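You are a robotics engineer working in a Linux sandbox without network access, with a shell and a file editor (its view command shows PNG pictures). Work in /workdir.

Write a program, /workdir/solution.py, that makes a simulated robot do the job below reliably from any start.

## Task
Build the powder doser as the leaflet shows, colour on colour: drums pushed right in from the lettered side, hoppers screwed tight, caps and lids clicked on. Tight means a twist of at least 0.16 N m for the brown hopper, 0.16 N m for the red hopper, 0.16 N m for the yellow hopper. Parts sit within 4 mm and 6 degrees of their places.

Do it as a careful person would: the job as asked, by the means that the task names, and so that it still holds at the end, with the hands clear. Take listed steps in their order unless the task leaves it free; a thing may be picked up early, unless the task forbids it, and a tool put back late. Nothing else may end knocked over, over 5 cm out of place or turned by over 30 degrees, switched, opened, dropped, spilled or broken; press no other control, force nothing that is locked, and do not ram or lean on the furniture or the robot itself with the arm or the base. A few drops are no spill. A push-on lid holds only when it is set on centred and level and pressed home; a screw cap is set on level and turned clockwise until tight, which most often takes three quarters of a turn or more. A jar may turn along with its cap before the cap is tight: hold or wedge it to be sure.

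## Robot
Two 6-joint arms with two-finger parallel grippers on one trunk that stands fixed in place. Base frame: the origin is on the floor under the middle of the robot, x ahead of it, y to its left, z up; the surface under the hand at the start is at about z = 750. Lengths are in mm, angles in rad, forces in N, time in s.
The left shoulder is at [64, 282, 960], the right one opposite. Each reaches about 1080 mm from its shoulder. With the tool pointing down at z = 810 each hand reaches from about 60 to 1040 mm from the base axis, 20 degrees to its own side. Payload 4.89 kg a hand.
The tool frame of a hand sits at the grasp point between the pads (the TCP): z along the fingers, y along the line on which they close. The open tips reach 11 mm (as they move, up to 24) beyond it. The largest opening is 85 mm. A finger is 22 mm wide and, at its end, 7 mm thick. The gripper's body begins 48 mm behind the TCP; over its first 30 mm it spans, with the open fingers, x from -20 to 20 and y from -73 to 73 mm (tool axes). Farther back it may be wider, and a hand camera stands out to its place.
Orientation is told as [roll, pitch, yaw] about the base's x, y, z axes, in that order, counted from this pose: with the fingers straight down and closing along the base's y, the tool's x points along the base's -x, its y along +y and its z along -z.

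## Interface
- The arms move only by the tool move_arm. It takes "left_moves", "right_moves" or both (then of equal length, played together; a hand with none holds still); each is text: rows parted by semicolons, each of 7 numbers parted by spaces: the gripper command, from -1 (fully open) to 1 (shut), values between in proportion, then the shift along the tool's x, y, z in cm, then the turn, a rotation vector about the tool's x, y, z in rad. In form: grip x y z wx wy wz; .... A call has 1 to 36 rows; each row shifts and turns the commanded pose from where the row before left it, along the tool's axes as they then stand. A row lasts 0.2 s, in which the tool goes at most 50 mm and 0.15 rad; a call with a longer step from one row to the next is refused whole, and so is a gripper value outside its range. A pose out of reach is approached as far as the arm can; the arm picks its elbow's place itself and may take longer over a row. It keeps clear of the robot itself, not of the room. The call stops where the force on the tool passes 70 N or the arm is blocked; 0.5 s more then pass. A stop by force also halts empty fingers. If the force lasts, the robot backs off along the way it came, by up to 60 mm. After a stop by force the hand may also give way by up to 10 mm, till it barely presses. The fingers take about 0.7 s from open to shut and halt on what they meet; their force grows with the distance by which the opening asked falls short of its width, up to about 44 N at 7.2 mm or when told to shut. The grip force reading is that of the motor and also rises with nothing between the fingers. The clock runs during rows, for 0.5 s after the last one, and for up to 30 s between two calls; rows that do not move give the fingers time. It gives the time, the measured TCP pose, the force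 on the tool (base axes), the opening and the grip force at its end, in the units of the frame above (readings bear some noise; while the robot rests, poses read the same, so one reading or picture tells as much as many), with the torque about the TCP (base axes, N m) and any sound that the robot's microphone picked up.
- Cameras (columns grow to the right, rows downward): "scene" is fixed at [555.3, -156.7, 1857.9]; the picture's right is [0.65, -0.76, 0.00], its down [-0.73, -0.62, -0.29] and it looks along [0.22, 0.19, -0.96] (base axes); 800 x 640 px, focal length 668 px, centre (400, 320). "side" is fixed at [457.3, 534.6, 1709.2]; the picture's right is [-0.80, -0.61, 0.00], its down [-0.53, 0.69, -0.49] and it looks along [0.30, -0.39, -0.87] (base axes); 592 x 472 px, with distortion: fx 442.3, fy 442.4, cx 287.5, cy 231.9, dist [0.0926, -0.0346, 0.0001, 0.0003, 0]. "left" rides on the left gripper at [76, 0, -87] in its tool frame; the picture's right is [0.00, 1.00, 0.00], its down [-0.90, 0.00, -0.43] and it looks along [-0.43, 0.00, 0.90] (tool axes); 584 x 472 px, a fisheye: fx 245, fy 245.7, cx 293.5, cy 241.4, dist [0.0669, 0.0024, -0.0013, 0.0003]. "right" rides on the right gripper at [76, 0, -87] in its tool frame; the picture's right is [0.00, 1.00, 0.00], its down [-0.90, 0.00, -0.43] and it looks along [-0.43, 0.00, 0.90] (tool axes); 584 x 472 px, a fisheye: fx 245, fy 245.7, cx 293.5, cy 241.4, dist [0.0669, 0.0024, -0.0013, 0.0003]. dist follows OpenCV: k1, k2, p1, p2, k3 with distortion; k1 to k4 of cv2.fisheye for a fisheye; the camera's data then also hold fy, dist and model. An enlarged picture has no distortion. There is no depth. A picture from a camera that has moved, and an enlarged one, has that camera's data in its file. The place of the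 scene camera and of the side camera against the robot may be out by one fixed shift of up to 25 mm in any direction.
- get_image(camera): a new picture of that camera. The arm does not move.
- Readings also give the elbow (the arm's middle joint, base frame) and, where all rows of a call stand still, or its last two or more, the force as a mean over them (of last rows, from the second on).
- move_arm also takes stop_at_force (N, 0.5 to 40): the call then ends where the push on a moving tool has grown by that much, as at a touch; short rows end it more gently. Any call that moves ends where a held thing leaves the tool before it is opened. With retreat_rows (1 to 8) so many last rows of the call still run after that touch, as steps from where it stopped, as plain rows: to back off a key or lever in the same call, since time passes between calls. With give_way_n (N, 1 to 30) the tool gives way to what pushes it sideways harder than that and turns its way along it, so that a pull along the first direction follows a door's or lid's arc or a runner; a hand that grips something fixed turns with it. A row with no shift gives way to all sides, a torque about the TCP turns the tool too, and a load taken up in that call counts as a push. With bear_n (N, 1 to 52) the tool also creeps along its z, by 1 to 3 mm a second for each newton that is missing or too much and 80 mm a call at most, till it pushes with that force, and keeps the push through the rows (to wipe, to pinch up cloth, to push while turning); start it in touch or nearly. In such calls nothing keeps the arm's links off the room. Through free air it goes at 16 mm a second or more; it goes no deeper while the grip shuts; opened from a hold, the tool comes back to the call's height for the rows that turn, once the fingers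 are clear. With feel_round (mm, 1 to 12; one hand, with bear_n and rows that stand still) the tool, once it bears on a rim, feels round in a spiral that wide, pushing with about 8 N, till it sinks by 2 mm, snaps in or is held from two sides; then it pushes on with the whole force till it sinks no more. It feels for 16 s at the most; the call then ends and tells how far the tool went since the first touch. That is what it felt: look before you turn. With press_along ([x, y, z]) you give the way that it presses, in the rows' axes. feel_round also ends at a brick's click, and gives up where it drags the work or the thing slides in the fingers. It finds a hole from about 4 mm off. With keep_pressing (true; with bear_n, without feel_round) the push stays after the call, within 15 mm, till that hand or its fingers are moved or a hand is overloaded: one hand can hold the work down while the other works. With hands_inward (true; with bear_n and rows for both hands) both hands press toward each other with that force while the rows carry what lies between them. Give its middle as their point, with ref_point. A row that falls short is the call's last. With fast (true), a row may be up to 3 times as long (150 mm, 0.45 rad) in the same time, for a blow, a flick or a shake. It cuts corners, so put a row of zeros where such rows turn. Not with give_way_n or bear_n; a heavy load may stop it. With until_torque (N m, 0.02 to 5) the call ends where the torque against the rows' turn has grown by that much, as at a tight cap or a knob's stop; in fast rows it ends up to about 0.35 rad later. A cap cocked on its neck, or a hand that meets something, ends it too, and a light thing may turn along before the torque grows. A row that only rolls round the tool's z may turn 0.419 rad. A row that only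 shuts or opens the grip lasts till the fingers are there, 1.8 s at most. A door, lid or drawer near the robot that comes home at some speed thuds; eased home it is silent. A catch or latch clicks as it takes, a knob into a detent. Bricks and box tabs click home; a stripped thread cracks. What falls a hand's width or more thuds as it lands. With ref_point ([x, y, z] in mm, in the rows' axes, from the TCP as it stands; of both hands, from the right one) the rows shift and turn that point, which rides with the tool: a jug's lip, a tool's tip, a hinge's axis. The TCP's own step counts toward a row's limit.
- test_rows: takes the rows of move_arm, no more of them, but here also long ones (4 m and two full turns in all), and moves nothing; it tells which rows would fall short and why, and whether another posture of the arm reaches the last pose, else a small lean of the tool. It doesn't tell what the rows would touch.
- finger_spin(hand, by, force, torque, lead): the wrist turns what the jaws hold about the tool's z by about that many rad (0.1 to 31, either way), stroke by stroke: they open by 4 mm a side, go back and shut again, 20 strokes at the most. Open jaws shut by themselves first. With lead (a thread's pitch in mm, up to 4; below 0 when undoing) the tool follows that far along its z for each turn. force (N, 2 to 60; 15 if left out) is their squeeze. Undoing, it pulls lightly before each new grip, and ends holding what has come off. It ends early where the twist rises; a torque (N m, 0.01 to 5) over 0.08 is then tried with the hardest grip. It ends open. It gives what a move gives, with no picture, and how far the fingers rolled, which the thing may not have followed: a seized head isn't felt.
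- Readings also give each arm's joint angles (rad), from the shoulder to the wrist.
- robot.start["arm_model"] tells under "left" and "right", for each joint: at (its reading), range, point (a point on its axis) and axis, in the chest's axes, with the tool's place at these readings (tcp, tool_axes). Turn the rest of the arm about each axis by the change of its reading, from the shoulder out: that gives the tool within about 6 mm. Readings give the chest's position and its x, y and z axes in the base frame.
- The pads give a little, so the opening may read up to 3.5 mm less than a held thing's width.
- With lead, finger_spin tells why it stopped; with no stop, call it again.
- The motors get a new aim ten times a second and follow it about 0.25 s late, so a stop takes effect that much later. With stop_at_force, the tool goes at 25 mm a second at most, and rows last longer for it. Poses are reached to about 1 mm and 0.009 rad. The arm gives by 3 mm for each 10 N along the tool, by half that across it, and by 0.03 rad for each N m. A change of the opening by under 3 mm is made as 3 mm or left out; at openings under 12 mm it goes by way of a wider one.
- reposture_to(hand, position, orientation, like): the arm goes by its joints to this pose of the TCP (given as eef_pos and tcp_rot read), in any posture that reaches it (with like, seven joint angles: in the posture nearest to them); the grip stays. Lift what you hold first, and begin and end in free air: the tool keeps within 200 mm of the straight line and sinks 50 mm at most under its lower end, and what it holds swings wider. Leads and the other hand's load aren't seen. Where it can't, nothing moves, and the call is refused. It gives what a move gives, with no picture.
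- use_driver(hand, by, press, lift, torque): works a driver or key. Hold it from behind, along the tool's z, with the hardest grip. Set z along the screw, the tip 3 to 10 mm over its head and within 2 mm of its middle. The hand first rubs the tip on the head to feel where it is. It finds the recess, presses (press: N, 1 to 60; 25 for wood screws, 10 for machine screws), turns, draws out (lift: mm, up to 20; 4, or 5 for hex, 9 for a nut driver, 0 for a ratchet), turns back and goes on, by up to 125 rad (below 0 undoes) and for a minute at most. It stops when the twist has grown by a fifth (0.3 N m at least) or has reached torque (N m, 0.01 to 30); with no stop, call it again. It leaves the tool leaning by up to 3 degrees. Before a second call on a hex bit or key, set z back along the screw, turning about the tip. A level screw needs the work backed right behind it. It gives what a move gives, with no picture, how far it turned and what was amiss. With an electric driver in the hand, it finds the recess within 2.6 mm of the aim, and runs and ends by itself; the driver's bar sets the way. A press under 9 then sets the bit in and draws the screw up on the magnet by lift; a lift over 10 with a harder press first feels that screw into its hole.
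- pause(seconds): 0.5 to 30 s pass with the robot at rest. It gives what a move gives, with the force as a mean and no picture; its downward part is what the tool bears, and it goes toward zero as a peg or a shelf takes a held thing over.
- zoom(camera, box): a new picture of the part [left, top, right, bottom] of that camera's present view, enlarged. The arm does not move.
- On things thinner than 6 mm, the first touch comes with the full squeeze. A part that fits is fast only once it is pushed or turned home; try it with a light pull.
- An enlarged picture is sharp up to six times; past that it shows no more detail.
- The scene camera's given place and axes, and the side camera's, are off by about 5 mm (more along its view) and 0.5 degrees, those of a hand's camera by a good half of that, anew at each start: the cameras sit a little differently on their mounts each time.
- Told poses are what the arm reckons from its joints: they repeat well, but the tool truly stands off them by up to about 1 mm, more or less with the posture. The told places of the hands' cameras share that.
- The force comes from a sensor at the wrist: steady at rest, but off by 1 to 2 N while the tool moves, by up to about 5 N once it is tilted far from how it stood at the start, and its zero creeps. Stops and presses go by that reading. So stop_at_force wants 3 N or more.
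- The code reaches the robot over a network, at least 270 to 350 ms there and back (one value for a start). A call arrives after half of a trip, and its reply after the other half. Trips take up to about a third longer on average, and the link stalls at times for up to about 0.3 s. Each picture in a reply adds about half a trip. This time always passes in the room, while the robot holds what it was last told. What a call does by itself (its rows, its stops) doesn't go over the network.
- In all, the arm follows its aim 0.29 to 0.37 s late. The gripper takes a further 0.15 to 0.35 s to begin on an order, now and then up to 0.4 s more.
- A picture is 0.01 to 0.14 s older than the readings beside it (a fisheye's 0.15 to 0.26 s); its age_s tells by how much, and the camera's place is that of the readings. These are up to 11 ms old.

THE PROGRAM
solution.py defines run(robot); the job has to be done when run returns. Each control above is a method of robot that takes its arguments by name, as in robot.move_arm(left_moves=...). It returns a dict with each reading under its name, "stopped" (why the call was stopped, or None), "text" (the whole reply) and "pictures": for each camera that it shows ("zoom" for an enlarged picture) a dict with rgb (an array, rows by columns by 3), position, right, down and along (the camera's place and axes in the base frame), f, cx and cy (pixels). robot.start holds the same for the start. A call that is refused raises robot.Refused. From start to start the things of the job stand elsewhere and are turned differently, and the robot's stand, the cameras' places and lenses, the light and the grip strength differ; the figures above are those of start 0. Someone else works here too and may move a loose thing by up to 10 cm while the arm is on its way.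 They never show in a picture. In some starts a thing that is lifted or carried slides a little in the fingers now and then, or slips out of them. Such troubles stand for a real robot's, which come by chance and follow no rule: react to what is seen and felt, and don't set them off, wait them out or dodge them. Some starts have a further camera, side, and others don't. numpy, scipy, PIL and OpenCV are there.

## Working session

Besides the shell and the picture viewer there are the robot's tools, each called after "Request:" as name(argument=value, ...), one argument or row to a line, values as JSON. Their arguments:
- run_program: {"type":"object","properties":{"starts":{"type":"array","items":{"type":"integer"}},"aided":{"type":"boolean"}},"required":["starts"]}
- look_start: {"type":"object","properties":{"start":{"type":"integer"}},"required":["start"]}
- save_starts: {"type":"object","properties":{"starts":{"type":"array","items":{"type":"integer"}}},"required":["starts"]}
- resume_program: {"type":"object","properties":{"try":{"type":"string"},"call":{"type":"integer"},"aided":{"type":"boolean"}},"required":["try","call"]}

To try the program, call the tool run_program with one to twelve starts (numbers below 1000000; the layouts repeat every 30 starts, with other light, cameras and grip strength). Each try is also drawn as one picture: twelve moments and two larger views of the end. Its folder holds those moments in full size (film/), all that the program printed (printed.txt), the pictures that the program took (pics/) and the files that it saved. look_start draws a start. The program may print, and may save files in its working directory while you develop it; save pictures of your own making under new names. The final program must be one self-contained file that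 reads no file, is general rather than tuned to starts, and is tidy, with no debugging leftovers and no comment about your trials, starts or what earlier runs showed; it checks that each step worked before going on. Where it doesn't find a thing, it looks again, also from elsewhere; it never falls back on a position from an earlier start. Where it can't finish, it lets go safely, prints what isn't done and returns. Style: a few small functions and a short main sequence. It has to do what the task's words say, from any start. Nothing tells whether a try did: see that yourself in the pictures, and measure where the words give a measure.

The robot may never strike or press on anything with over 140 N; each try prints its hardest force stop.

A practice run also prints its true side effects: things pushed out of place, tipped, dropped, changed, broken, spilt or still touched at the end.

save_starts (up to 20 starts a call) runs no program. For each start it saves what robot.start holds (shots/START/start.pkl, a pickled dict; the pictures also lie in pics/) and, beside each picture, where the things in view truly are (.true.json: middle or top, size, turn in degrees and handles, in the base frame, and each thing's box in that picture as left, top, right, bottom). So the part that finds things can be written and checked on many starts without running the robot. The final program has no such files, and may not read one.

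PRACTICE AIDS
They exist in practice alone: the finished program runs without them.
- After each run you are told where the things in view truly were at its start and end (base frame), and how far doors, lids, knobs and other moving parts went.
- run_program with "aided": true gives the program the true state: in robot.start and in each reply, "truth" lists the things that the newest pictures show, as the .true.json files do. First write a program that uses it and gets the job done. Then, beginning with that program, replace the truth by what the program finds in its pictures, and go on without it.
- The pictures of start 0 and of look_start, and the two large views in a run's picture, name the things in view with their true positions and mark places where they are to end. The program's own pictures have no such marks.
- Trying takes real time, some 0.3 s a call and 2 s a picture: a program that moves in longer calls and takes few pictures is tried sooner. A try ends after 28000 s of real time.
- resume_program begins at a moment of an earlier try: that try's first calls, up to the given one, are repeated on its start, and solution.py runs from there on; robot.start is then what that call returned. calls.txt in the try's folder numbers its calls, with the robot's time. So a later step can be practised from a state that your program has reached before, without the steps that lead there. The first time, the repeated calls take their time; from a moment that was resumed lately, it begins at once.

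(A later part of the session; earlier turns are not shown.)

```bash
cd /workdir/dev/src; cat 45_stereo.py 50_map.py 55_bench.py
```

```text
def grain(view):
    """A small copy of a view that keeps only its local contrast, and the power of that."""
    small = cv2.resize(view.image, None, fx=0.25, fy=0.25, interpolation=cv2.INTER_AREA) / view.white
    logs = np.log(small + 0.15).astype(np.float32)
    detail = logs - cv2.GaussianBlur(logs, (0, 0), 2.0)
    power = cv2.blur(np.sum(detail ** 2, -1), (5, 5)) + 0.0008
    return np.dstack([detail, power]) * cv2.erode(view.free, np.ones((17, 17)), borderValue=1)[2::4, 2::4, None]


def sweep(view, others, grains):
    """Points in a view's pictured edges, at the heights where the other views agree with it."""
    def lens(v, z):
        K = np.array([[v.f, 0, v.centre[0] - 1.5], [0, v.f, v.centre[1] - 1.5], [0, 0, 4]])
        return K @ inv(v.pose)[:3] @ np.array([[1, 0, 0], [0, 1, 0], [0, 0, z], [0, 0, 1]])

    own, heights, scores = grains[view], np.arange(TABLE - 30, TABLE + 280, 5.0), []
    for z in heights:
        seen = [cv2.warpPerspective(grains[v], lens(view, z) @ inv(lens(v, z)), own.shape[1::-1]) for v in others]
        alike = [cv2.blur(cv2.transform(own * s, np.array([[2.0, 2, 2, 0]])), (5, 5)) / (own[..., 3] + s[..., 3] + 1e-4)
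                 for s in seen]
        scores.append(np.sort(alike, 0)[-3:].mean(0))
    scores = np.array(scores)
    level, best = scores.argmax(0), scores.max(0)
    rival = np.where(np.abs(np.arange(len(heights))[:, None, None] - level) > 3, scores, 0).max(0)
    slope = sum(np.sum(np.gradient(own[..., :3], axis=k) ** 2, -1) for k in (0, 1))
    rows, columns = np.nonzero((best > 0.4) & (best > rival + 0.1) & (slope > cv2.blur(slope, (5, 5))))
    rays = np.c_[(np.c_[columns, rows] * 4 + 1.5 - view.centre) / view.f, np.ones(len(rows))] @ view.pose[:3, :3].T
    return view.eye + rays * ((heights[level[rows, columns]] - view.eye[2]) / rays[:, 2])[:, None]


def stereo(views, known):
    """Points on whatever stands on the table, apart from the known points, where several views agree on them."""
    grains = {view: grain(view) for view in views}
    clouds = [sweep(view, sorted(views, key=lambda v: norm(v.eye - view.eye))[1:6], grains) for view in views]
    points = np.vstack(clouds)
    votes = sum(np.isfinite(cKDTree(cloud).query(points, distance_upper_bound=6)[0]) for cloud in clouds if len(cloud))
    flat = [1, 1, 0.4]
    points = points[(votes >= 2) & (cKDTree(known * flat).query(points * flat, distance_upper_bound=9)[0] > 8)]
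    tree = cKDTree(points)
    near, far = (tree.query_ball_point(points, radius, return_length=True) for radius in (8, 25))
    return points[(near >= 6) & (far >= 50)]


# ---------------------------------------------------------------- the table


class Relief:
    """A map of heights, and the risk of being at a place near them."""

    CORNER, CELL, SHAPE = np.array([250.0, -850.0]), 2.0, (550, 850)
    # Room kept sideways, room kept above, and the cost of having less.
    MARGINS = ((2, 1.0, 12.0), (4, 2.5, 1.2), (10, 2.5, 0.4), (20, -25.0, 0.4))

    def __init__(self, heights):
        self.heights, self.wider = heights, {}

    @classmethod
    def cells(cls, points):
        index = np.clip(np.rint((points[..., :2] - cls.CORNER) / cls.CELL), 0, np.subtract(cls.SHAPE, 1)).astype(int)
        return index[..., 0], index[..., 1]

    @classmethod
    def of(cls, points):
        heights = np.zeros(cls.SHAPE, np.float32)
        np.maximum.at(heights, cls.cells(points), points[:, 2])
        return cls(heights)

    def grown(self, radius):
        if radius not in self.wider:
            size = 2 * int(radius / self.CELL) + 1
            shape = cv2.MORPH_ELLIPSE if radius < 12 else cv2.MORPH_RECT
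            self.wider[radius] = cv2.dilate(self.heights, cv2.getStructuringElement(shape, (size, size)))
        return self.wider[radius]

    def depth(self, points, radius):
        """How far the deepest of some points lies below the heights within a radius of it."""
        return (self.grown(radius)[self.cells(points)] - points[..., 2]).max(-1)

    def risk(self, points):
        cells, z = self.cells(points), points[..., 2]
        depths = [((self.grown(radius)[cells] - z).max(-1) + room, cost) for radius, room, cost in self.MARGINS]
        return sum(cost * np.clip(depth / 3, 0, 1) for depth, cost in depths) + np.maximum(depths[0][0], 0)


def blanked(view, parts):
    view = view.behind([])
    view.free = view.free.copy()
    for part in parts:
        if view.sees(part.hull[::9]).any():
            view.blank(part.hull[::3])
    return view


def behind(heights):
    """What may stand unseen behind tall things: they are taken to go on rising."""
    tall = cv2.morphologyEx(np.where(heights > TABLE + 90, heights, 0), cv2.MORPH_OPEN, np.ones((1, 7)))
    for _ in range(60):
        tall[1:] = np.maximum(tall[1:], (tall[:-1] + 2 * Relief.CELL) * (tall[:-1] > 0))
    return np.minimum(tall, TABLE + 280)


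def chart(views, parts):
    """The relief of all but the parts, and where the table top is bare."""
    views = [blanked(view, parts) for view in views]
    bare, board = np.zeros((2, *Relief.SHAPE), np.float32)
    for view in views:
        where = Relief.CORNER, Relief.CELL, Relief.SHAPE, TABLE + 6
        colours = view.level(view.image, *where) / (view.white * view.camera.cast).astype(np.float32)
        free = view.level(cv2.erode(view.free, np.ones((5, 5))), *where)
        bare += free * likeness(colours, "white")
        board += free * likeness(colours, "beech")
    lead = cv2.GaussianBlur(board - bare, (0, 0), 0.7) + 0.03 * cv2.GaussianBlur(board - bare, (0, 0), 8)
    cloud = stereo(views, np.vstack([part.hull for part in parts]))
    things = cv2.morphologyEx(Relief.of(cloud).heights, cv2.MORPH_CLOSE, np.ones((5, 5)))
    things[things < TABLE + 18] = 0
    heights = np.maximum(np.maximum(things, behind(things)), TABLE + 10 * (lead > 0)).astype(np.float32)
    return heights, (lead < -0.3) & (heights == TABLE)
# ---------------------------------------------------------------- getting about

CLEAR = 50.0  # how far the hand stands off before and after a touch
WORST = 25.0


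class Bench:
    """The table with the kit on it, and the two arms that work there."""

    def __init__(self, robot):
        self.arms = left, right = Arm(robot, "left"), Arm(robot, "right")
        left.other, right.other = right, left
        self.parts, self.refusal = kit(), robot.Refused
        self.plinth, self.bridge = (part for part in self.parts if part.kind in (PLINTH, BRIDGE))
        self.ground, self.bare = np.full(Relief.SHAPE, TABLE, np.float32), np.zeros(Relief.SHAPE, bool)
        self.shunned = []  # tool poses at which the hand met something

    def others(self, *parts):
        return [part for part in self.parts if part.pose is not None and part not in parts]

    def heights(self, *without):
        """The heights of the parts that lie about or are built in."""
        hulls = [part.hull for part in self.others(*without, *(arm.load for arm in self.arms))]
        return Relief.of(np.vstack([np.zeros(3), *hulls]))

    def relief(self, *without):
        return Relief(np.maximum(self.ground, self.heights(*without).heights))

    def arm_near(self, point):
        return self.arms[int(point[1] < 0)]

    def put(self, part, T):
        """Notes a part's pose; what is built on it goes along."""
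        for guest in self.parts:
            if guest.host is part and guest.built:
                self.put(guest, T @ inv(part.pose) @ guest.pose)
        part.pose = T


def links_depth(posture, relief):
    return relief.depth(posture.links - posture.radii[:, None] * Z, 40)


def effort(bench, arm, tools, widths, relief, clear=CLEAR):
    """How unwelcome it is to bring the hand to each of these poses and away again (inf: impossible)."""
    shape, tools = tools.shape[:-2], tools.reshape(-1, 4, 4)
    widths = np.broadcast_to(widths, shape).ravel()
    postures = arm.posture(np.array([tools, tools @ shift(z=-clear), shift(z=0.8 * clear) @ tools]))
    cost = (postures.strain + np.maximum(links_depth(postures, relief), 0) / 5).max(0)
    cost += lean(tools) ** 2 + (np.maximum(-arm.side * tools[:, 1, 3], 0) / 250) ** 2
    for shunned in bench.shunned:
        cost += 2.0 * (norm((tools - shunned)[:, :3] @ [[60, 0], [0, 0], [0, 60], [1, 1]], axis=(1, 2)) < 40)
    cost[(cost > 8) | (lean(tools) > 1.15)] = np.inf
    for width in np.unique(widths):
        points = np.vstack([hand_points(float(width)), hand_points(float(width))[::3] - 30 * Z])
        open_ = np.flatnonzero(np.isfinite(cost) & (widths == width))
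        for batch in np.array_split(open_, len(open_) // 150 + 1):
            cost[batch] += relief.risk(apply(tools[batch], points))
    return cost.reshape(shape)


def easiest(cost):
    """The index of the least cost."""
    index = np.unravel_index(np.argmin(cost), cost.shape)
    if cost[index] > WORST:
        raise Mishap("there is no safe way to get at it")
    return index


def route_cost(arm, route, points, relief):
    way = [arm.between(a, b, spaced(0, 1, 30 / max(stride(a, b), 1))) for a, b in zip(route, route[1:])]
    weights = np.concatenate([np.full(len(w), stride(a, b) / len(w)) for w, a, b in zip(way, route, route[1:])])
    way = np.vstack(way)
    posture, swept = arm.posture(way), apply(way, points)
    depths = relief.depth(swept, 20) + 20, 10 * (relief.depth(swept, 4) + 3), 5 * links_depth(posture, relief)
    return weights @ (1 + np.minimum(posture.strain, 1000) + np.maximum(depths, 0).sum(0) / 2)


def travel(bench, arm, goal):
    """Takes the hand and its load to a goal, over and round what stands in the way."""
    if not arm.other.staying and stride(arm.other.pose, arm.other.rest) > 30 and goal is not arm.rest:
        travel(bench, arm.other, arm.other.rest)
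    relief, points = bench.relief(), hand_points(float(round(max(arm.gap, arm.opening))))[::2]
    if arm.load:
        points = np.vstack([points, apply(inv(arm.grip), arm.load.solid.hull[::7])])
    routes = [[arm.pose, *(shift(min(near - T[0, 3], 0), 0, max(high - T[2, 3], 0)) @ T for T in (arm.pose, goal)), goal]
              for near, high in product((2000, 860, 740, 600), (0, 900, 950, 1000, 1060, 1130))]
    route = min(routes, key=lambda route: route_cost(arm, route, points, relief))
    arm.go(*(T for T, after in zip(route[1:], route[2:]) if min(stride(T, after), stride(T, arm.pose)) > 1), goal)


# ---------------------------------------------------------------- finding the parts

AIMS = np.array([aimed(yaw, *tilt) for yaw in around(12)
                 for tilt in [(0, 0), *product((0.3, 0.6, 0.85), (-1.4, -0.7, 0, 0.7, 1.4))]])
SURE, FAIR, POOR = 0.52, 0.42, 0.33  # degrees of trust
RESTING = springs((0.1, 0.1, 10), (300, 300, 1))


def window(arm, half, up):
    """Two points that span a square window of the hand camera's view."""
    return apply(arm.pose @ arm.camera.mount, 100 * np.array([(half, half - up, 1), (-half, -half - up, 1)]))


def facing(arm, aims, point, distance, ahead):
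    """Tool poses that have a point in the camera's sight; `ahead` moves it toward the fingers' line."""
    mount = arm.camera.mount
    return pose(point) @ aims @ pose(-mount[:3, 3] - distance * unit(mount[:3, 2] + ahead * Z))


def overview(bench, offset=0.0):
    """Pictures of the whole table, each arm taking its half."""
    views = []
    for arm in bench.arms:
        arm.opening = WIDEST
        travel(bench, arm, arm.rest)
    for arm in bench.arms:
        columns, own = [(525, 0.25), (375, 0.12), (225, 0), (75, 0)], []
        for x, forward in ((560, 0), (690, 0), (800, 0.15), (900, 0.45)):
            for y, outward in columns:
                tilt = np.array([forward, arm.side * outward])
                travel(bench, arm, shift(x - offset, arm.side * (y - offset), 1050) @ aimed(0, norm(tilt), heading(tilt)))
                own.append(arm.picture(window(arm, 0.58, 0.16), 0))
            columns.reverse()
        arm.camera.balance(own)
        views += own
    return views


def adjust_camera(bench, arm, views):
    """Calibrates an arm's camera on the plinth."""
    plinth = bench.plinth
    views = [v for v in views if v.camera is arm.camera and v.sees(plinth.hull).mean() > 0.3]
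    for yaw in (0, 1.4, 0.7, -0.7, -1.4):
        aims = np.array([aimed(yaw, tilt, -0.4 * arm.side) for tilt in np.arange(0.35 * (abs(yaw) == 0.7), 1, 0.1)])
        tools = facing(arm, aims, plinth.middle + 60 * arm.side * Y, 240, 1)
        tool = tools[np.argmin(np.maximum(arm.posture(tools).strain, 0.6))]
        travel(bench, arm, tool)
        views.append(arm.picture(window(arm, 0.42, 0.2), 0))
    plinth.pose = calibrate(arm.camera, plinth.solid, plinth.pose, views)
    arm.go(shift(z=100) @ arm.pose, arm.rest)


def unexplained(bench, part, T):
    """Whether a sighting of a part lies clear of the other parts."""
    hull = apply(T, part.solid.hull)
    return np.mean(bench.heights(part).grown(2)[Relief.cells(hull)] > hull[:, 2] - 1) < 0.4


def survey(bench):
    """Finds all parts, and charts what else stands on the table."""
    for offset in (0, 40):
        views = overview(bench, offset)
        found = sightings(PLINTH, bench.plinth.paint, views, *AREA, 1)
        if found and found[0][0] > 0.2:
            break
    else:
        raise Mishap("the plinth is not to be seen")
    bench.plinth.pose = found[0][1]
    for arm in bench.arms:
        adjust_camera(bench, arm, views)
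    views = [view.behind([]) for view in views]
    for kind in (BRIDGE, POST, CUP, HOUSING, HOPPER, LID, DRUM, CAP):
        for paint in dict.fromkeys(part.paint for part in bench.parts if part.kind is kind):
            alike = sorted((p for p in bench.parts if (p.kind, p.paint) == (kind, paint)), key=lambda p: p.station)
            found = [T for _, T in sightings(kind, paint, views, *AREA, len(alike)) if unexplained(bench, alike[0], T)]
            for part, T in zip(alike, sorted(found[:len(alike)], key=lambda T: T[1, 3])):
                part.pose = T
    bench.ground, bench.bare = chart(views, bench.others())
    return True


def look(bench, arm, point, radius, earlier):
    """A picture of a ball of space, from a side that the earlier ones have not shown."""
    relief, distance = bench.relief(), 170 + 0.9 * radius
    tools = facing(arm, AIMS, point, distance, 0.3)
    rays = unit((tools @ arm.camera.mount)[:, :3, 3] - point)
    sight = point + rays[:, None] * np.linspace(min(radius, 60), distance, 20)[:, None]
    cost = effort(bench, arm, tools, WIDEST, relief, 10) + 4 * (angle_between(rays, Z) - 0.55) ** 2
    cost += np.clip(relief.depth(sight, 4) / 10, 0, 3) + 0.1 * abs(arm.posture(tools).roll - arm.posture(arm.pose).roll)
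    cost += sum(3 * np.exp(-(angle_between(rays, view.eye - point) / 0.6) ** 2) for view in earlier)
    arm.opening = WIDEST
    travel(bench, arm, tools[easiest(cost)])
    return arm.picture(point + radius * Solid.OUTLOOKS)


def screened(bench, part, view):
    """The view, knowing of the other parts that may hide some of this one."""
    sight = np.linspace(part.middle, view.eye, 12)
    return view.behind([(other.solid, other.pose) for other in bench.others(part)
                        if norm(sight - other.middle, axis=1).min() < other.solid.radius + part.solid.radius])


def refit(bench, part, views):
    """Corrects the pose of a part that has stayed where it was; false if the views do not bear that out."""
    guess = levelled(part.pose, part.solid.middle) if part.home else part.pose
    if part.built and len(support(part.solid, guess, views)) < 70:
        return True
    T = fit(part.solid, guess, views, (4, 2.5, 1.5, 1, 0.7), RESTING)
    part.doubted = trust(part, T, views) < POOR or stride(T, guess) > 12
    if not part.doubted:
        bench.put(part, T)
    return not part.doubted


def glance(bench, arm, part, spot):
    """Takes a last look at a part round one spot of it, from where the hand stands."""
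    hull = part.hull[norm(part.hull - spot, axis=1) < 110]
    if not refit(bench, part, [screened(bench, part, arm.picture(hull))]):
        raise Mishap(f"the {part} is not where it was")


def unmistakable(part, T, views):
    """Whether the views tell a pose from those twins of it that matter."""
    rivals = [T @ twin for twin in part.kind.twins if norm(rotvec(twin)) > 0.8]
    merits = [merit(part.solid, part.paint, U, views) for U in [T] + rivals]
    return merits[0] > 1.03 * max(merits[1:], default=0)


def examine(bench, part):
    """Looks closely at the place where a part is thought to be; gives the trust in the best pose there, and that."""
    arm, views = bench.arm_near(part.middle), []
    while len(views) < 4:
        views.append(look(bench, arm, part.middle, part.solid.radius, views))
        if len(views) < 2:
            continue
        if part.built and part.host:
            refit(bench, part.host, [screened(bench, part.host, view) for view in views])
        seen = [screened(bench, part, view) for view in views]
        T = fit(part.solid, part.pose, seen)
        if part.built and trust(part, T, seen) > SURE and part.kind is not HOUSING:
            break
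        T = polish(part.kind, part.paint, T, seen)[1]
        if trust(part, T, seen) < POOR or unmistakable(part, T, seen):
            break
    return trust(part, T, seen), T


def search(bench, part):
    """Places where a missing part may be: first round where it was, then all over the table."""
    if part.pose is not None:
        point, views = np.r_[part.middle[:2], PLAN_HEIGHT], []
        for _ in range(4):
            views.append(look(bench, bench.arm_near(point), point, 140 + part.solid.radius / 3, views))
        yield sightings(part.kind, part.paint, views, point[:2] - 145, point[:2] + 145, 2)
    yield sightings(part.kind, part.paint, overview(bench, 40), *AREA, 3)


def locate(bench, part):
    """Finds out just where a part is."""
    found = [(0, None) if part.pose is None else examine(bench, part)]
    if found[0][0] < (FAIR if part.built else SURE):
        for places in search(bench, part):
            before = part.pose
            for T in [T for rating, T in places if rating > 0.1 and unexplained(bench, part, T)][:2]:
                part.pose = T
                found.append(examine(bench, part))
                if found[-1][0] > SURE:
                    break
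            part.pose = before
            if max(score for score, _ in found) > (SURE if part.doubted else FAIR):
                break
    score, T = max(found, key=lambda pair: pair[0])
    part.doubted = score < POOR
    if part.doubted:
        raise Mishap(f"the {part} is not to be seen")
    bench.put(part, T)
    if part.host:
        part.built = part.built and part.entered
    if not part.built:
        under = Relief.of(part.hull).grown(8) > 0
        bench.ground[under] = np.minimum(bench.ground[under], max(part.hull[:, 2].min(), TABLE))
```

```bash
cd /workdir/dev/src; cat 60_handling.py 65_finish.py 70_task.py 90_dev.py
```

```text
# ---------------------------------------------------------------- choosing grips

REGRASP = 2.5


def stance_efforts(kind, grips, widths):
    """The effort of holding a part by each grip (columns) while it lies on a bare table in each stance (rows)."""
    tools = kind.stances[:, None, None] @ np.array(kind.spins)[:, None] @ grips
    low = np.zeros(tools.shape[:-2])
    for width in np.unique(widths):
        corners = np.vstack([grid(*box.T) for box in swept_boxes(width)])
        for stance, row in zip(tools, low):
            row[:, widths == width] = (stance[:, widths == width, 2] @ np.c_[corners, np.ones(len(corners))].T).min(-1)
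    return np.where((low > 1) & (lean(tools) < 1), lean(tools) ** 2 + 0.6 * (low < 2.4), np.inf).min(1)


def seat_efforts(bench, arm, part, grips, widths):
    """The effort of seating a part, for each of its seatings (rows) and each grip (columns)."""
    tools = part.goal(part.kind.proud) @ part.kind.seatings[:, None] @ grips
    cost = effort(bench, arm, tools, widths, bench.relief(part))
    if part.kind is DRUM:
        wrists = tools[..., :3, 3] - 200 * tools[..., :3, 2]
        cost += (np.maximum(arm.side * (bench.bridge.middle[1] - wrists[..., 1]) - 20, 0) / 15) ** 2
        cost[1:] += 1.5
    return cost


def pick_efforts(bench, arm, part):
    grips, widths, drawbacks = part.kind.grips
    tools = part.pose @ np.array(part.kind.spins)[:, None] @ grips
    return effort(bench, arm, tools, widths, bench.relief(part)) + drawbacks


def plan(bench, part):
    """The first grip on the cheapest way to a part's seat, and what it costs to go on from each stance."""
    grips, widths, drawbacks = part.kind.grips
    seats = np.array([seat_efforts(bench, arm, part, grips, widths).min(0) for arm in bench.arms])
    stances = stance_efforts(part.kind, grips, widths)
    detours = np.inf
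    for _ in range(3):
        onward = REGRASP + (stances + drawbacks + np.minimum(seats.min(0), detours)).min(1)
        detours = (stances + onward[:, None]).min(0)
    picks = np.array([pick_efforts(bench, arm, part) for arm in bench.arms])
    return easiest(picks + np.minimum(seats, detours)[:, None]), onward


# ---------------------------------------------------------------- picking and placing

SLIDES = [shift(x, 0, z) for x, z in ((0, 0), (5, 0), (-5, 0), (0, 5), (0, -5), (10, 0), (-10, 0), (0, 10))]
SLIDES += [shift(z=14) @ turn(Y, a) @ shift(z=-14) for a in (0.2, -0.2, 0.45, -0.45)]
HOPS = np.array([[(0, 0), (1.5, 0), (-1.5, 0)], [(0, 0), (0, 1.5), (0, -1.5)], [(2, 2), (-2, 0), (1, -2)]])


def reach_for(bench, arm, part, grip, opening, clear=CLEAR):
    """Brings the fingers to a pose in a part's frame, after a last look at the part."""
    arm.opening = min(opening, WIDEST)
    travel(bench, arm, part.pose @ grip @ shift(z=-clear))
    glance(bench, arm, part, (part.pose @ grip)[:3, 3])
    tool = part.pose @ grip
    arm.settle(tool @ shift(z=5 - clear))
    if arm.feel(tool, 5, step=4):
        bench.shunned.append(tool)
        raise Mishap(f"the fingers met something on their way to the {part}")
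    arm.settle(tool)


def clasp(arm, part, width):
    arm.jaws(0)
    if abs(arm.gap - width) > 3:
        raise Mishap(f"the fingers missed the {part} and shut to {arm.gap:.0f} mm")


def weigh_up(arm, view):
    """Measures how the load sits between the fingers."""
    part, tied = arm.load, springs((0.1, 3, 0.1), (30, 1, 30), arm.pose[:3, :3])
    fits = [fit(part.solid, arm.pose @ slide @ inv(arm.grip), [view], stiffness=tied) for slide in SLIDES]
    merits = np.array([merit(part.solid, part.paint, T, [view]) for T in fits])
    merits[0] *= 1.1
    if trust(part, fits[merits.argmax()], [view]) > POOR:
        part.pose = fits[merits.argmax()]
        arm.grip = inv(part.pose) @ arm.pose


def pick(bench, part, side, spin, index):
    """Takes a part up by one of its grips; gives the arm that holds it."""
    arm, (grips, widths, _) = bench.arms[side], part.kind.grips
    grip, width = part.kind.spins[spin] @ grips[index], float(widths[index])
    reach_for(bench, arm, part, grip, width + SLACK)
    clasp(arm, part, width)
    arm.load, arm.grip, arm.width, part.built = part, grip, width, False
    arm.go(shift(z=40) @ arm.pose, step=15)
    weigh_up(arm, arm.picture(part.hull))
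    return arm


def let_go(arm):
    """Opens the fingers a little and draws them back."""
    arm.load, arm.staying = None, False
    arm.jaws(max(arm.gap + SLACK * (arm.opening < arm.gap - 1), arm.opening))
    arm.move(arm.pose @ shift(z=-CLEAR), step=20)


def free_spots(bench, part):
    """The best few places on bare table in front of the plinth."""
    free = bench.bare & (bench.heights(part).grown(4) == 0)
    room = cv2.distanceTransform(free.astype(np.uint8), cv2.DIST_L2, 5) * Relief.CELL
    offsets = grid(range(-280, -110, 20), range(-200, 201, 25))
    spots = np.c_[bench.plinth.middle[:2] + offsets, np.full(len(offsets), TABLE)]
    cost = np.maximum(100 - room[Relief.cells(spots)], 0) + 0.1 * norm(spots[:, :2] - (600, 0), axis=1)
    return spots[np.argsort(cost)[:12:3]]


def set_down(bench, arm, stance=None):
    """Sets the load down on a free spot: in a given stance, or else in the easiest."""
    part, kind, relief = arm.load, arm.load.kind, bench.relief()
    stance = stance_efforts(kind, arm.grip[None], np.array([arm.width])).argmin() if stance is None else stance
    spins = kind.stances[stance] @ kind.spins
    spin = spins[lean(spins @ arm.grip).argmin()]
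    places = np.array([pose(spot) @ T @ spin for spot in free_spots(bench, part) for T in ROUND])
    cost = effort(bench, arm, places @ arm.grip, arm.width, relief)
    cost += np.maximum(relief.depth(apply(places, part.solid.hull[::3]), 10) - 1, 0)
    cost += (norm(rotvec(inv(part.pose) @ places), axis=1) * part.solid.radius / 250) ** 2
    tool = places[easiest(cost)] @ arm.grip
    travel(bench, arm, shift(z=30) @ tool)
    arm.settle(shift(z=14) @ tool)
    if not arm.feel(shift(z=-12) @ tool, 4):
        bench.shunned.append(tool)
        raise Mishap(f"nothing bears the {part} there")
    let_go(arm)


def fetch(bench, part):
    """Takes a part up in a grip that suits its seat, setting it down and taking it anew where that is needed."""
    for _ in range(5):
        choice, onward = plan(bench, part)
        arm = pick(bench, part, *choice)
        held = arm.grip[None], np.array([arm.width])
        detours = stance_efforts(part.kind, *held)[:, 0] + onward
        if seat_efforts(bench, arm, part, *held).min() < min(detours.min(), WORST):
            return arm
        set_down(bench, arm, detours.argmin())
        locate(bench, part)
    raise Mishap(f"no grip on the {part} suits its seat")


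def steady(bench, worker, tool):
    """Brings one hand near a pose, and has the other hold the far end of the bridge."""
    travel(bench, worker, tool @ shift(z=-CLEAR))
    arm, inward = worker.other, worker.side * QUARTER
    grip = shift(0, arm.side * POSTS[0], 3) @ aimed(inward, 0.4, inward) @ shift(z=-tip(56))
    worker.staying = True
    try:
        reach_for(bench, arm, bench.bridge, grip, 72)
    finally:
        worker.staying = False
    arm.staying = True
    clasp(arm, bench.bridge, 56)


def round_seat(part, points):
    return points[norm(points - part.goal()[:3, 3], axis=1) < 75 + part.solid.radius / 2]


def outlook(bench, arm, tool):
    """A pose near this one from which the camera sees the load's host past the gripper and the load."""
    part, host, relief = arm.load, arm.load.host, bench.relief()
    tools = np.array([pose(offset) @ tool for offset in grid((0, -75, 75, 150), [0], (0, 70))])
    cost = effort(bench, arm, tools, arm.width, relief, 10) + norm((tools - tool)[:, :3, 3], axis=1) / 250
    cost += relief.risk(apply(tools @ inv(arm.grip), part.solid.hull[::5]))
    for k, T in enumerate(tools):
        view = arm.foresee(T)
        edges = apply(host.pose, host.solid.seen_edges(apply(inv(host.pose), view.eye))[0])
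        cost[k] += 0.5 / (view.sees(round_seat(part, edges)).mean() + 0.05)
    return tools[np.argmin(cost)]


def line_up(bench, arm, views):
    """Measures the load and its host in one picture, taken from where the hand stands."""
    part, host = arm.load, arm.load.host
    view = arm.picture(np.vstack([part.hull, round_seat(part, host.hull)]))
    weigh_up(arm, view)
    views.append(screened(bench, host, view))
    if not refit(bench, host, views):
        raise Mishap(f"the {host} is not where it was")


def join(bench, arm):
    """Sets the load into its seat, trying round the measured place until it goes in, and lets go."""
    part, kind, snaps = arm.load, arm.load.kind, arm.snaps
    spin = kind.seatings[easiest(seat_efforts(bench, arm, part, arm.grip[None], arm.width))[0]]
    across = part.host.pose[:3, [2, 1] if kind is DRUM else [0, 1]]

    def tool(out, hop=(0, 0)):
        high = 1.5 * (kind is DRUM) * Z  # a drum that comes in high lifts its housing, one that comes in low jams
        return pose(across @ hop + high) @ part.goal(out) @ spin @ arm.grip

    def sunk():
        return part.errors()[0] < kind.proud + min(3.0, (kind.lead - kind.proud) / 2)

    first = outlook(bench, arm, tool(kind.lead + 35))
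    if kind is DRUM:
        steady(bench, arm, first)
    for hops in HOPS:
        views = []
        travel(bench, arm, first)
        line_up(bench, arm, views)
        if stride(arm.pose, tool(kind.lead + 25)) > 30:
            travel(bench, arm, tool(kind.lead + 25))
        arm.go(tool(kind.lead + 8), step=20)
        line_up(bench, arm, views)
        for hop in hops:
            arm.settle(tool(kind.lead + 3, hop))
            arm.feel(tool(kind.proud - 3 * (kind is not DRUM), hop), 4 if kind is DRUM else 6, step=1.3)
            if not sunk() and kind is not DRUM:
                arm.wriggle(-part.way_out)
            elif not sunk() and part.errors()[0] < kind.lead - 6:
                arm.feel(tool(kind.proud, hop), 6, step=1.3)
            if sunk():
                part.built, part.fast = True, not kind.proud or (kind in (CAP, LID) and arm.snaps > snaps)
                return let_go(arm)
            arm.go(pose(part.way_out * (kind.lead + 4 - part.errors()[0])) @ arm.pose, step=10)
    raise Mishap(f"the {part} does not go in")
# ---------------------------------------------------------------- driving parts home

UPRIGHT_AIMS = np.array([aimed(yaw) for yaw in around(12)])


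def press(bench, arm, part):
    """Clicks a cap or a lid on with the shut fingertips."""
    tools = fingertip(UPRIGHT_AIMS, part.middle + (part.solid.high - part.solid.middle + 6) * Z, -Z)
    tool, snaps = tools[easiest(effort(bench, arm, tools, 0, bench.relief(), 18))], arm.snaps
    reach_for(bench, arm, part, inv(part.pose) @ tool, 0, 18)
    start = arm.pose
    if arm.feel(shift(z=-14) @ start, 4):
        for force in (28, 50):
            if arm.snaps == snaps:
                arm.play([np.eye(4)] * 8, bear_n=force)
    arm.move(shift(z=30) @ arm.pose, step=10)
    part.fast = part.fast or arm.snaps > snaps


def screw(bench, arm, part):
    """Screws a hopper tight while the other hand holds the bridge."""
    tools = pose(apply(part.pose, 58 * Z)) @ UPRIGHT_AIMS @ shift(z=-tip(56))
    tool = tools[easiest(effort(bench, arm, tools, 56, bench.relief(part)))]
    steady(bench, arm, tool)
    reach_for(bench, arm, part, inv(part.pose) @ tool, 67)
    for _ in range(4):
        arm.read(arm.robot.finger_spin(hand=arm.name, by=7, force=30, torque=0.3, lead=3))
        if arm.stopped:
            break
    part.fast, arm.opening = "torque asked" in arm.stopped, arm.gap
    part.sink()
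    let_go(arm)


def pinch(bench, arm, part):
    """Slides a drum home by closing the fingers across its knob and the back of its housing."""
    housing, span = part.host, 60.2
    grip = part.seat @ shift(span / 2 - 16, 0, -6) @ aimed(-arm.side * QUARTER) @ shift(z=-tip(span))
    steady(bench, arm, housing.pose @ grip)
    reach_for(bench, arm, housing, shift(x=-max(part.errors()[0] / 2 - 1, 0)) @ grip, WIDEST)
    arm.go(housing.pose @ grip, step=2)
    for opening in (76, 68, 0):
        arm.jaws(opening)
    part.fast = abs(arm.gap - span) < 2
    part.sink(arm.gap - span)
    let_go(arm)


def poke(bench, arm, part):
    """Pushes a drum home with a fingertip, where its hopper is in the way of a pinch."""
    housing, before = part.host, shift(x=-part.errors()[0] - 8)
    aims = np.array([aimed(yaw, 0.8) for yaw in (0, np.pi)])
    grips = part.seat @ fingertip(aims, -16 * X, X)
    grip = grips[easiest(effort(bench, arm, housing.pose @ before @ grips, 0, bench.relief(part)))]
    steady(bench, arm, housing.pose @ before @ grip)
    reach_for(bench, arm, housing, before @ grip, 0)
    arm.feel(housing.pose @ shift(x=0.7) @ grip, 4, step=1)
    part.fast = True
    part.sink()
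    let_go(arm)


def drive_home(bench, part):
    """Finishes a joint that needs more than setting in."""
    arm = bench.arms[int(part.station < 0)] if part.station else bench.arm_near(part.middle)
    covered = any(other.built and other.host is part.host and other is not part for other in bench.parts)
    {CAP: press, LID: press, HOPPER: screw, DRUM: poke if covered else pinch}[part.kind](bench, arm, part)


# ---------------------------------------------------------------- making room to work

FARTHEST_PULL = 46


def drag(bench, part, distance):
    """Pulls the plinth or the bridge toward the robot by a fingertip in its middle hole."""
    tilts, play = ([0], 8) if part.kind is PLINTH else ([0.5, 0.65, 0.8], 3)  # leaning, it would ride up a heavy part
    aims = np.array([aimed(yaw, tilt) for yaw in (0, np.pi) for tilt in tilts])
    grips = fingertip(aims, np.array([-4.5, 0, 9]), -Z)
    above = shift(z=14) @ grips
    side, index = easiest(np.array([effort(bench, arm, part.pose @ above, 0, bench.relief()) for arm in bench.arms]))
    arm = bench.arms[side]
    reach_for(bench, arm, part, above[index], 0)
    if not arm.feel(part.pose @ grips[index], 5):
        start = arm.pose
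        arm.move(shift(x=-distance - play) @ start, step=3, stop_at_force=25)
        bench.put(part, shift(x=min(arm.pose[0, 3] - start[0, 3] + play - 2, 0)) @ part.pose)
        arm.move(shift(x=play) @ arm.pose, step=3)
    arm.go(shift(z=20) @ arm.pose, shift(z=20) @ arm.pose @ shift(z=-CLEAR), step=15)


def clear_way(bench, part, distance):
    """Sets aside the loose parts that lie where the plinth or the bridge is to be pulled."""
    path = Relief.of(np.vstack([part.hull, part.hull - (distance + 4) * X])).grown(4)
    for other in bench.others(bench.plinth, bench.bridge):
        if other.kind is not POST and path[Relief.cells(other.hull)].any():
            locate(bench, other)
            choice = easiest(np.array([pick_efforts(bench, arm, other) for arm in bench.arms]))
            set_down(bench, pick(bench, other, *choice))


def strain_at(bench, part, pull):
    """How hard it would be, after such a pull, to take up the bridge or to work on top of the doser."""
    pulled = shift(x=-pull) @ part.pose
    if part.kind is BRIDGE:
        grips, widths, drawbacks = part.kind.grips
        relief = bench.relief(part)
        return min((effort(bench, arm, pulled @ grips, widths, relief) + drawbacks).min() for arm in bench.arms) / 4
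    tools = np.array([pulled @ pose((0, y, 285), DOWN) for y in STATIONS.values()])
    left, right = (arm.posture(tools).strain for arm in bench.arms)
    return max(left[0], min(left[1], right[1]), right[2])


def draw_near(bench, part, nearest):
    """Pulls the plinth or the bridge within reach, but not nearer than `nearest`; true once no pull is needed."""
    pulls = np.arange(max(part.pose[0, 3] - nearest, 0), -4, -4).clip(0)
    strains = np.array([strain_at(bench, part, pull) for pull in pulls]).clip(0.5, 9)
    distance = pulls[np.flatnonzero(strains == strains.min())[-1 if strains.min() < 9 else 0]]
    if distance < 5 or strains[-1] < 0.8:
        return True
    clear_way(bench, part, distance)
    drag(bench, part, distance)
    locate(bench, part)
    return False


# ---------------------------------------------------------------- the job


def free_hands(bench, after_mishap=False):
    """Lets go of the bridge and sets down what is held; after a mishap, draws back from whatever was touched."""
    for arm in sorted(bench.arms, key=lambda arm: not arm.staying):
        if arm.load:
            weigh_up(arm, arm.picture(arm.load.hull))
            set_down(bench, arm)
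        elif arm.staying or (after_mishap and stride(arm.pose, arm.rest) > 30):
            let_go(arm)


def persist(bench, step, *arguments, tries=12):
    """Repeats a step until it finds nothing left to do, and gets clear after each mishap."""
    troubled = False
    for _ in range(tries):
        try:
            free_hands(bench, troubled)
            troubled = False
            if step(bench, *arguments):
                return True
        except (Mishap, bench.refusal) as mishap:
            print(f"Trying again: {mishap}")
            troubled = True
    return False


def relocate(bench, part):
    """Finds a part anew, beginning with the plinth and going up through its hosts."""
    if part.host:
        relocate(bench, part.host)
    locate(bench, part)


def advance(bench, part):
    """Looks at a part and takes it one step nearer its seat; true once it is seen to be home."""
    if part.host.doubted:
        relocate(bench, part.host)
    if not part.host.built:
        return advance(bench, part.host) and False
    locate(bench, part)
    if part.home:
        return True
    if part.built and part.kind.proud:
        drive_home(bench, part)
    else:
        join(bench, fetch(bench, part))
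    return False


def prepare(bench):
    """Surveys the table and brings the plinth and the bridge within reach."""
    if not persist(bench, survey, tries=2):
        return False
    persist(bench, draw_near, bench.plinth, bench.plinth.pose[0, 3] - FARTHEST_PULL, tries=4)
    if persist(bench, lambda _: locate(bench, bench.bridge) or True, tries=2):
        persist(bench, draw_near, bench.bridge, bench.plinth.pose[0, 3] + 100, tries=4)
    return True


def withdraw(bench):
    for arm in bench.arms:
        arm.opening = WIDEST
        travel(bench, arm, arm.rest)
    return True


def run(robot):
    bench = Bench(robot)
    if prepare(bench):
        for part in bench.parts[1:]:
            part.done = persist(bench, advance, part)
            if not part.built:
                break
        for part in bench.parts:
            if part.kind is DRUM and part.built:
                part.done = persist(bench, advance, part)
    persist(bench, withdraw, tries=4)
    undone = [str(part) for part in bench.parts[1:] if not part.done]
    print("Not done: " + ", ".join(undone) if undone else "The doser is built.")
import sys, time, pickle, traceback
np.set_printoptions(suppress=True, linewidth=200, precision=2)
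cv2.setNumThreads(1)
_F = open("log.txt", "w", buffering=1); _P = open("fits.pkl", "wb"); _S = dict(t=0, pic=0, calls=0, truth=[], t0=time.time())
def LOG(*a): _F.write("%6.0f c%d p%d " % (_S["t"], _S["calls"], _S["pic"]) + " ".join(map(str, a)) + "\n")
def _show(T): return "%s %s" % (T[:3, 3].round(1), np.degrees(Rotation.from_matrix(T[:3, :3]).as_euler("xyz")).round(1))
def _err(part, T=None):
    m = apply(part.pose if T is None else T, part.solid.middle)
    c = [m - t["centre"] for t in _S["truth"] if part.kind.name in t["name"] and (part.paint not in STATIONS or part.paint in t["name"])]
    return "true-err %s" % min(c, key=norm).round(1) if c else ""
def _dump(tag, part, T, views):
    pickle.dump((tag, part.kind.name, part.paint, T, [(v.index, v.camera.fix, v.camera.cast, v.camera.told, v.gap, [([k.name for k in (PLINTH, BRIDGE, POST, CUP, CAP, HOUSING, DRUM, HOPPER, LID) if k.solid is s][0], U) for s, U in v.screens]) for v in views]), _P); _P.flush()
class _Spy:
    def __init__(s, robot): s.r, s.start, s.Refused = robot, robot.start, robot.Refused
    def __getattr__(s, name):
        def call(**k):
            rep = getattr(s.r, name)(**k); _S["calls"] += 1; _S["t"] = rep.get("time_s", _S["t"])
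            if name == "zoom": _S["pic"] += 1; _S["truth"] = rep.get("truth", [])
            else:
                odd = [l for l in rep["text"].split("\n") if not l.startswith(("left_", "right_", "time_s", "chest", "stopped", "truth")) and l.strip() and "joints allow" not in l and "stops so far" not in l and "commanded pose now lies" not in l]
                if (rep["stopped"] and "as was asked" not in rep["stopped"]) or odd: LOG("    ", name, {a: b for a, b in k.items() if "moves" not in a}, rep["stopped"], " | ".join(odd)[:330])
            return rep
        return call
def _wrap(name, after=None, before=None, owner=None):
    f = getattr(owner, name) if owner else globals()[name]
    def g(*a, **k):
        if before: before(*a, **k)
        r = f(*a, **k)
        if after: after(r, *a, **k)
        return r
    g.__name__ = name
    setattr(owner, name, g) if owner else globals().__setitem__(name, g)
def _tag(v, arm, *a): v.index, v.gap = _S["pic"] - 1, arm.gap
_wrap("picture", _tag, owner=Arm)
_wrap("trust", lambda r, p, T, v: _S.update(rate=r, views=v, T=T))
_wrap("easiest", None, lambda c: (sys._getframe(2).f_code.co_name != "look" or c.min() > 4) and LOG("  cost", sys._getframe(2).f_code.co_name, "%.1f" % c.min()))
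_wrap("examine", lambda r, b, p: (LOG("  examine", p, "r%.2f" % r[0], "n%d" % len(_S["views"]), _show(r[1]), "moved %.1f" % stride(r[1], p.pose), _err(p, r[1])), _dump("examine", p, r[1], _S["views"])))
_wrap("locate", lambda r, b, p: p.built and p.host and LOG("  seat", p, "out/aside/angle", np.array(p.errors()) * [1, 1, 57.3], "fast", p.fast))
_wrap("refit", lambda r, b, p, v: (LOG("  refit", p, r, "r%.2f n%d" % (_S["rate"], len(support(p.solid, p.pose, v))), "moved", (_S["T"] - _S["old"])[:3, 3].round(1), "%.1f" % np.degrees(norm(rotvec(inv(_S["old"]) @ _S["T"]))), _err(p, _S["T"])), _dump("refit", p, _S["T"], v)), lambda b, p, v: _S.update(old=p.pose, T=p.pose, rate=-1))
_wrap("weigh_up", lambda r, a, v: (LOG("  in hand", a.load, "r%.2f" % _S["rate"], "slid", (apply(inv(a.grip), a.load.solid.middle) - apply(inv(_S["old"]), a.load.solid.middle)).round(1), np.degrees(rotvec(inv(a.grip) @ _S["old"])).round(1), _err(a.load)), _dump("hand", a.load, _S["T"], [v])), lambda a, v: _S.update(old=a.grip))
_wrap("clasp", lambda r, a, p, w: LOG("  clasp", a.name, p, "gap %.1f/%.1f" % (a.gap, w), "lean %.2f" % lean(a.pose), a.pose[:3, 3].round(1), "F", a.force))
_wrap("feel", lambda r, a, goal, *x, **k: (r or sys._getframe(2).f_code.co_name != "reach_for") and LOG("  feel", sys._getframe(2).f_code.co_name, r, "short", (a.pose - goal)[:3, 3].round(1), "F", a.force, "lean %.2f" % lean(a.pose), np.array(a.load.errors()) * [1, 1, 57.3] if a.load and sys._getframe(2).f_code.co_name == "join" else ""), owner=Arm)
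_wrap("settle", lambda r, a, goal: stride(a.pose, goal) > 1.5 and LOG("  unsettled", sys._getframe(2).f_code.co_name, _show(inv(goal) @ a.pose)), owner=Arm)
_wrap("wriggle", lambda r, a, w: LOG("  wriggle", np.array(a.load.errors()) * [1, 1, 57.3]), owner=Arm)
for _n in ("press", "screw", "pinch", "poke"):
    _wrap(_n, lambda r, b, a, p, n=_n: LOG("  did", n, a.name, p, p.fast, np.array(p.errors()).round(2)))
_wrap("outlook", lambda r, b, a, T: LOG("  outlook", (r - T)[:3, 3], "lean %.2f" % lean(T)))
_wrap("drag", None, lambda b, p, d: LOG("DRAG", p, d))
_wrap("set_down", None, lambda b, a, s=None: LOG("  set down", a.load, s))
_wrap("sightings", lambda r, k, p, *a: LOG("  sight", k.name, p, " ".join("%.2f@%s" % (x, apply(T, k.solid.middle).round().astype(int)) for x, T in r)))
def _surveyed(r, b):
    LOG("fix", *[_show(a.camera.fix) for a in b.arms]); np.savez_compressed("chart.npz", ground=b.ground, bare=b.bare)
    pickle.dump([(p.kind.name, p.paint, p.pose) for p in b.parts], open("parts.pkl", "wb"))
_wrap("survey", _surveyed)
_persist = persist
def persist(bench, step, *a, **k):
    LOG("STEP", step.__name__, *a[:1], getattr(a[0], "station", "") if a else "", "wall %.0f cpu %.0f" % (time.time() - _S["t0"], time.process_time()))
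    def guarded(*x):
        try: return step(*x)
        except (Mishap, bench.refusal) as e: LOG("MISHAP", e); raise
        except Exception: LOG("BUG", traceback.format_exc()); raise Mishap("bug")
    return _persist(bench, guarded, *a, **{"tries": 8, **k})
_run = run
def run(robot):
    _run(_Spy(robot)); import resource; LOG("END wall %.0f cpu %.0f mem %d" % (time.time() - _S["t0"], time.process_time(), resource.getrusage(0).ru_maxrss / 1000))
```

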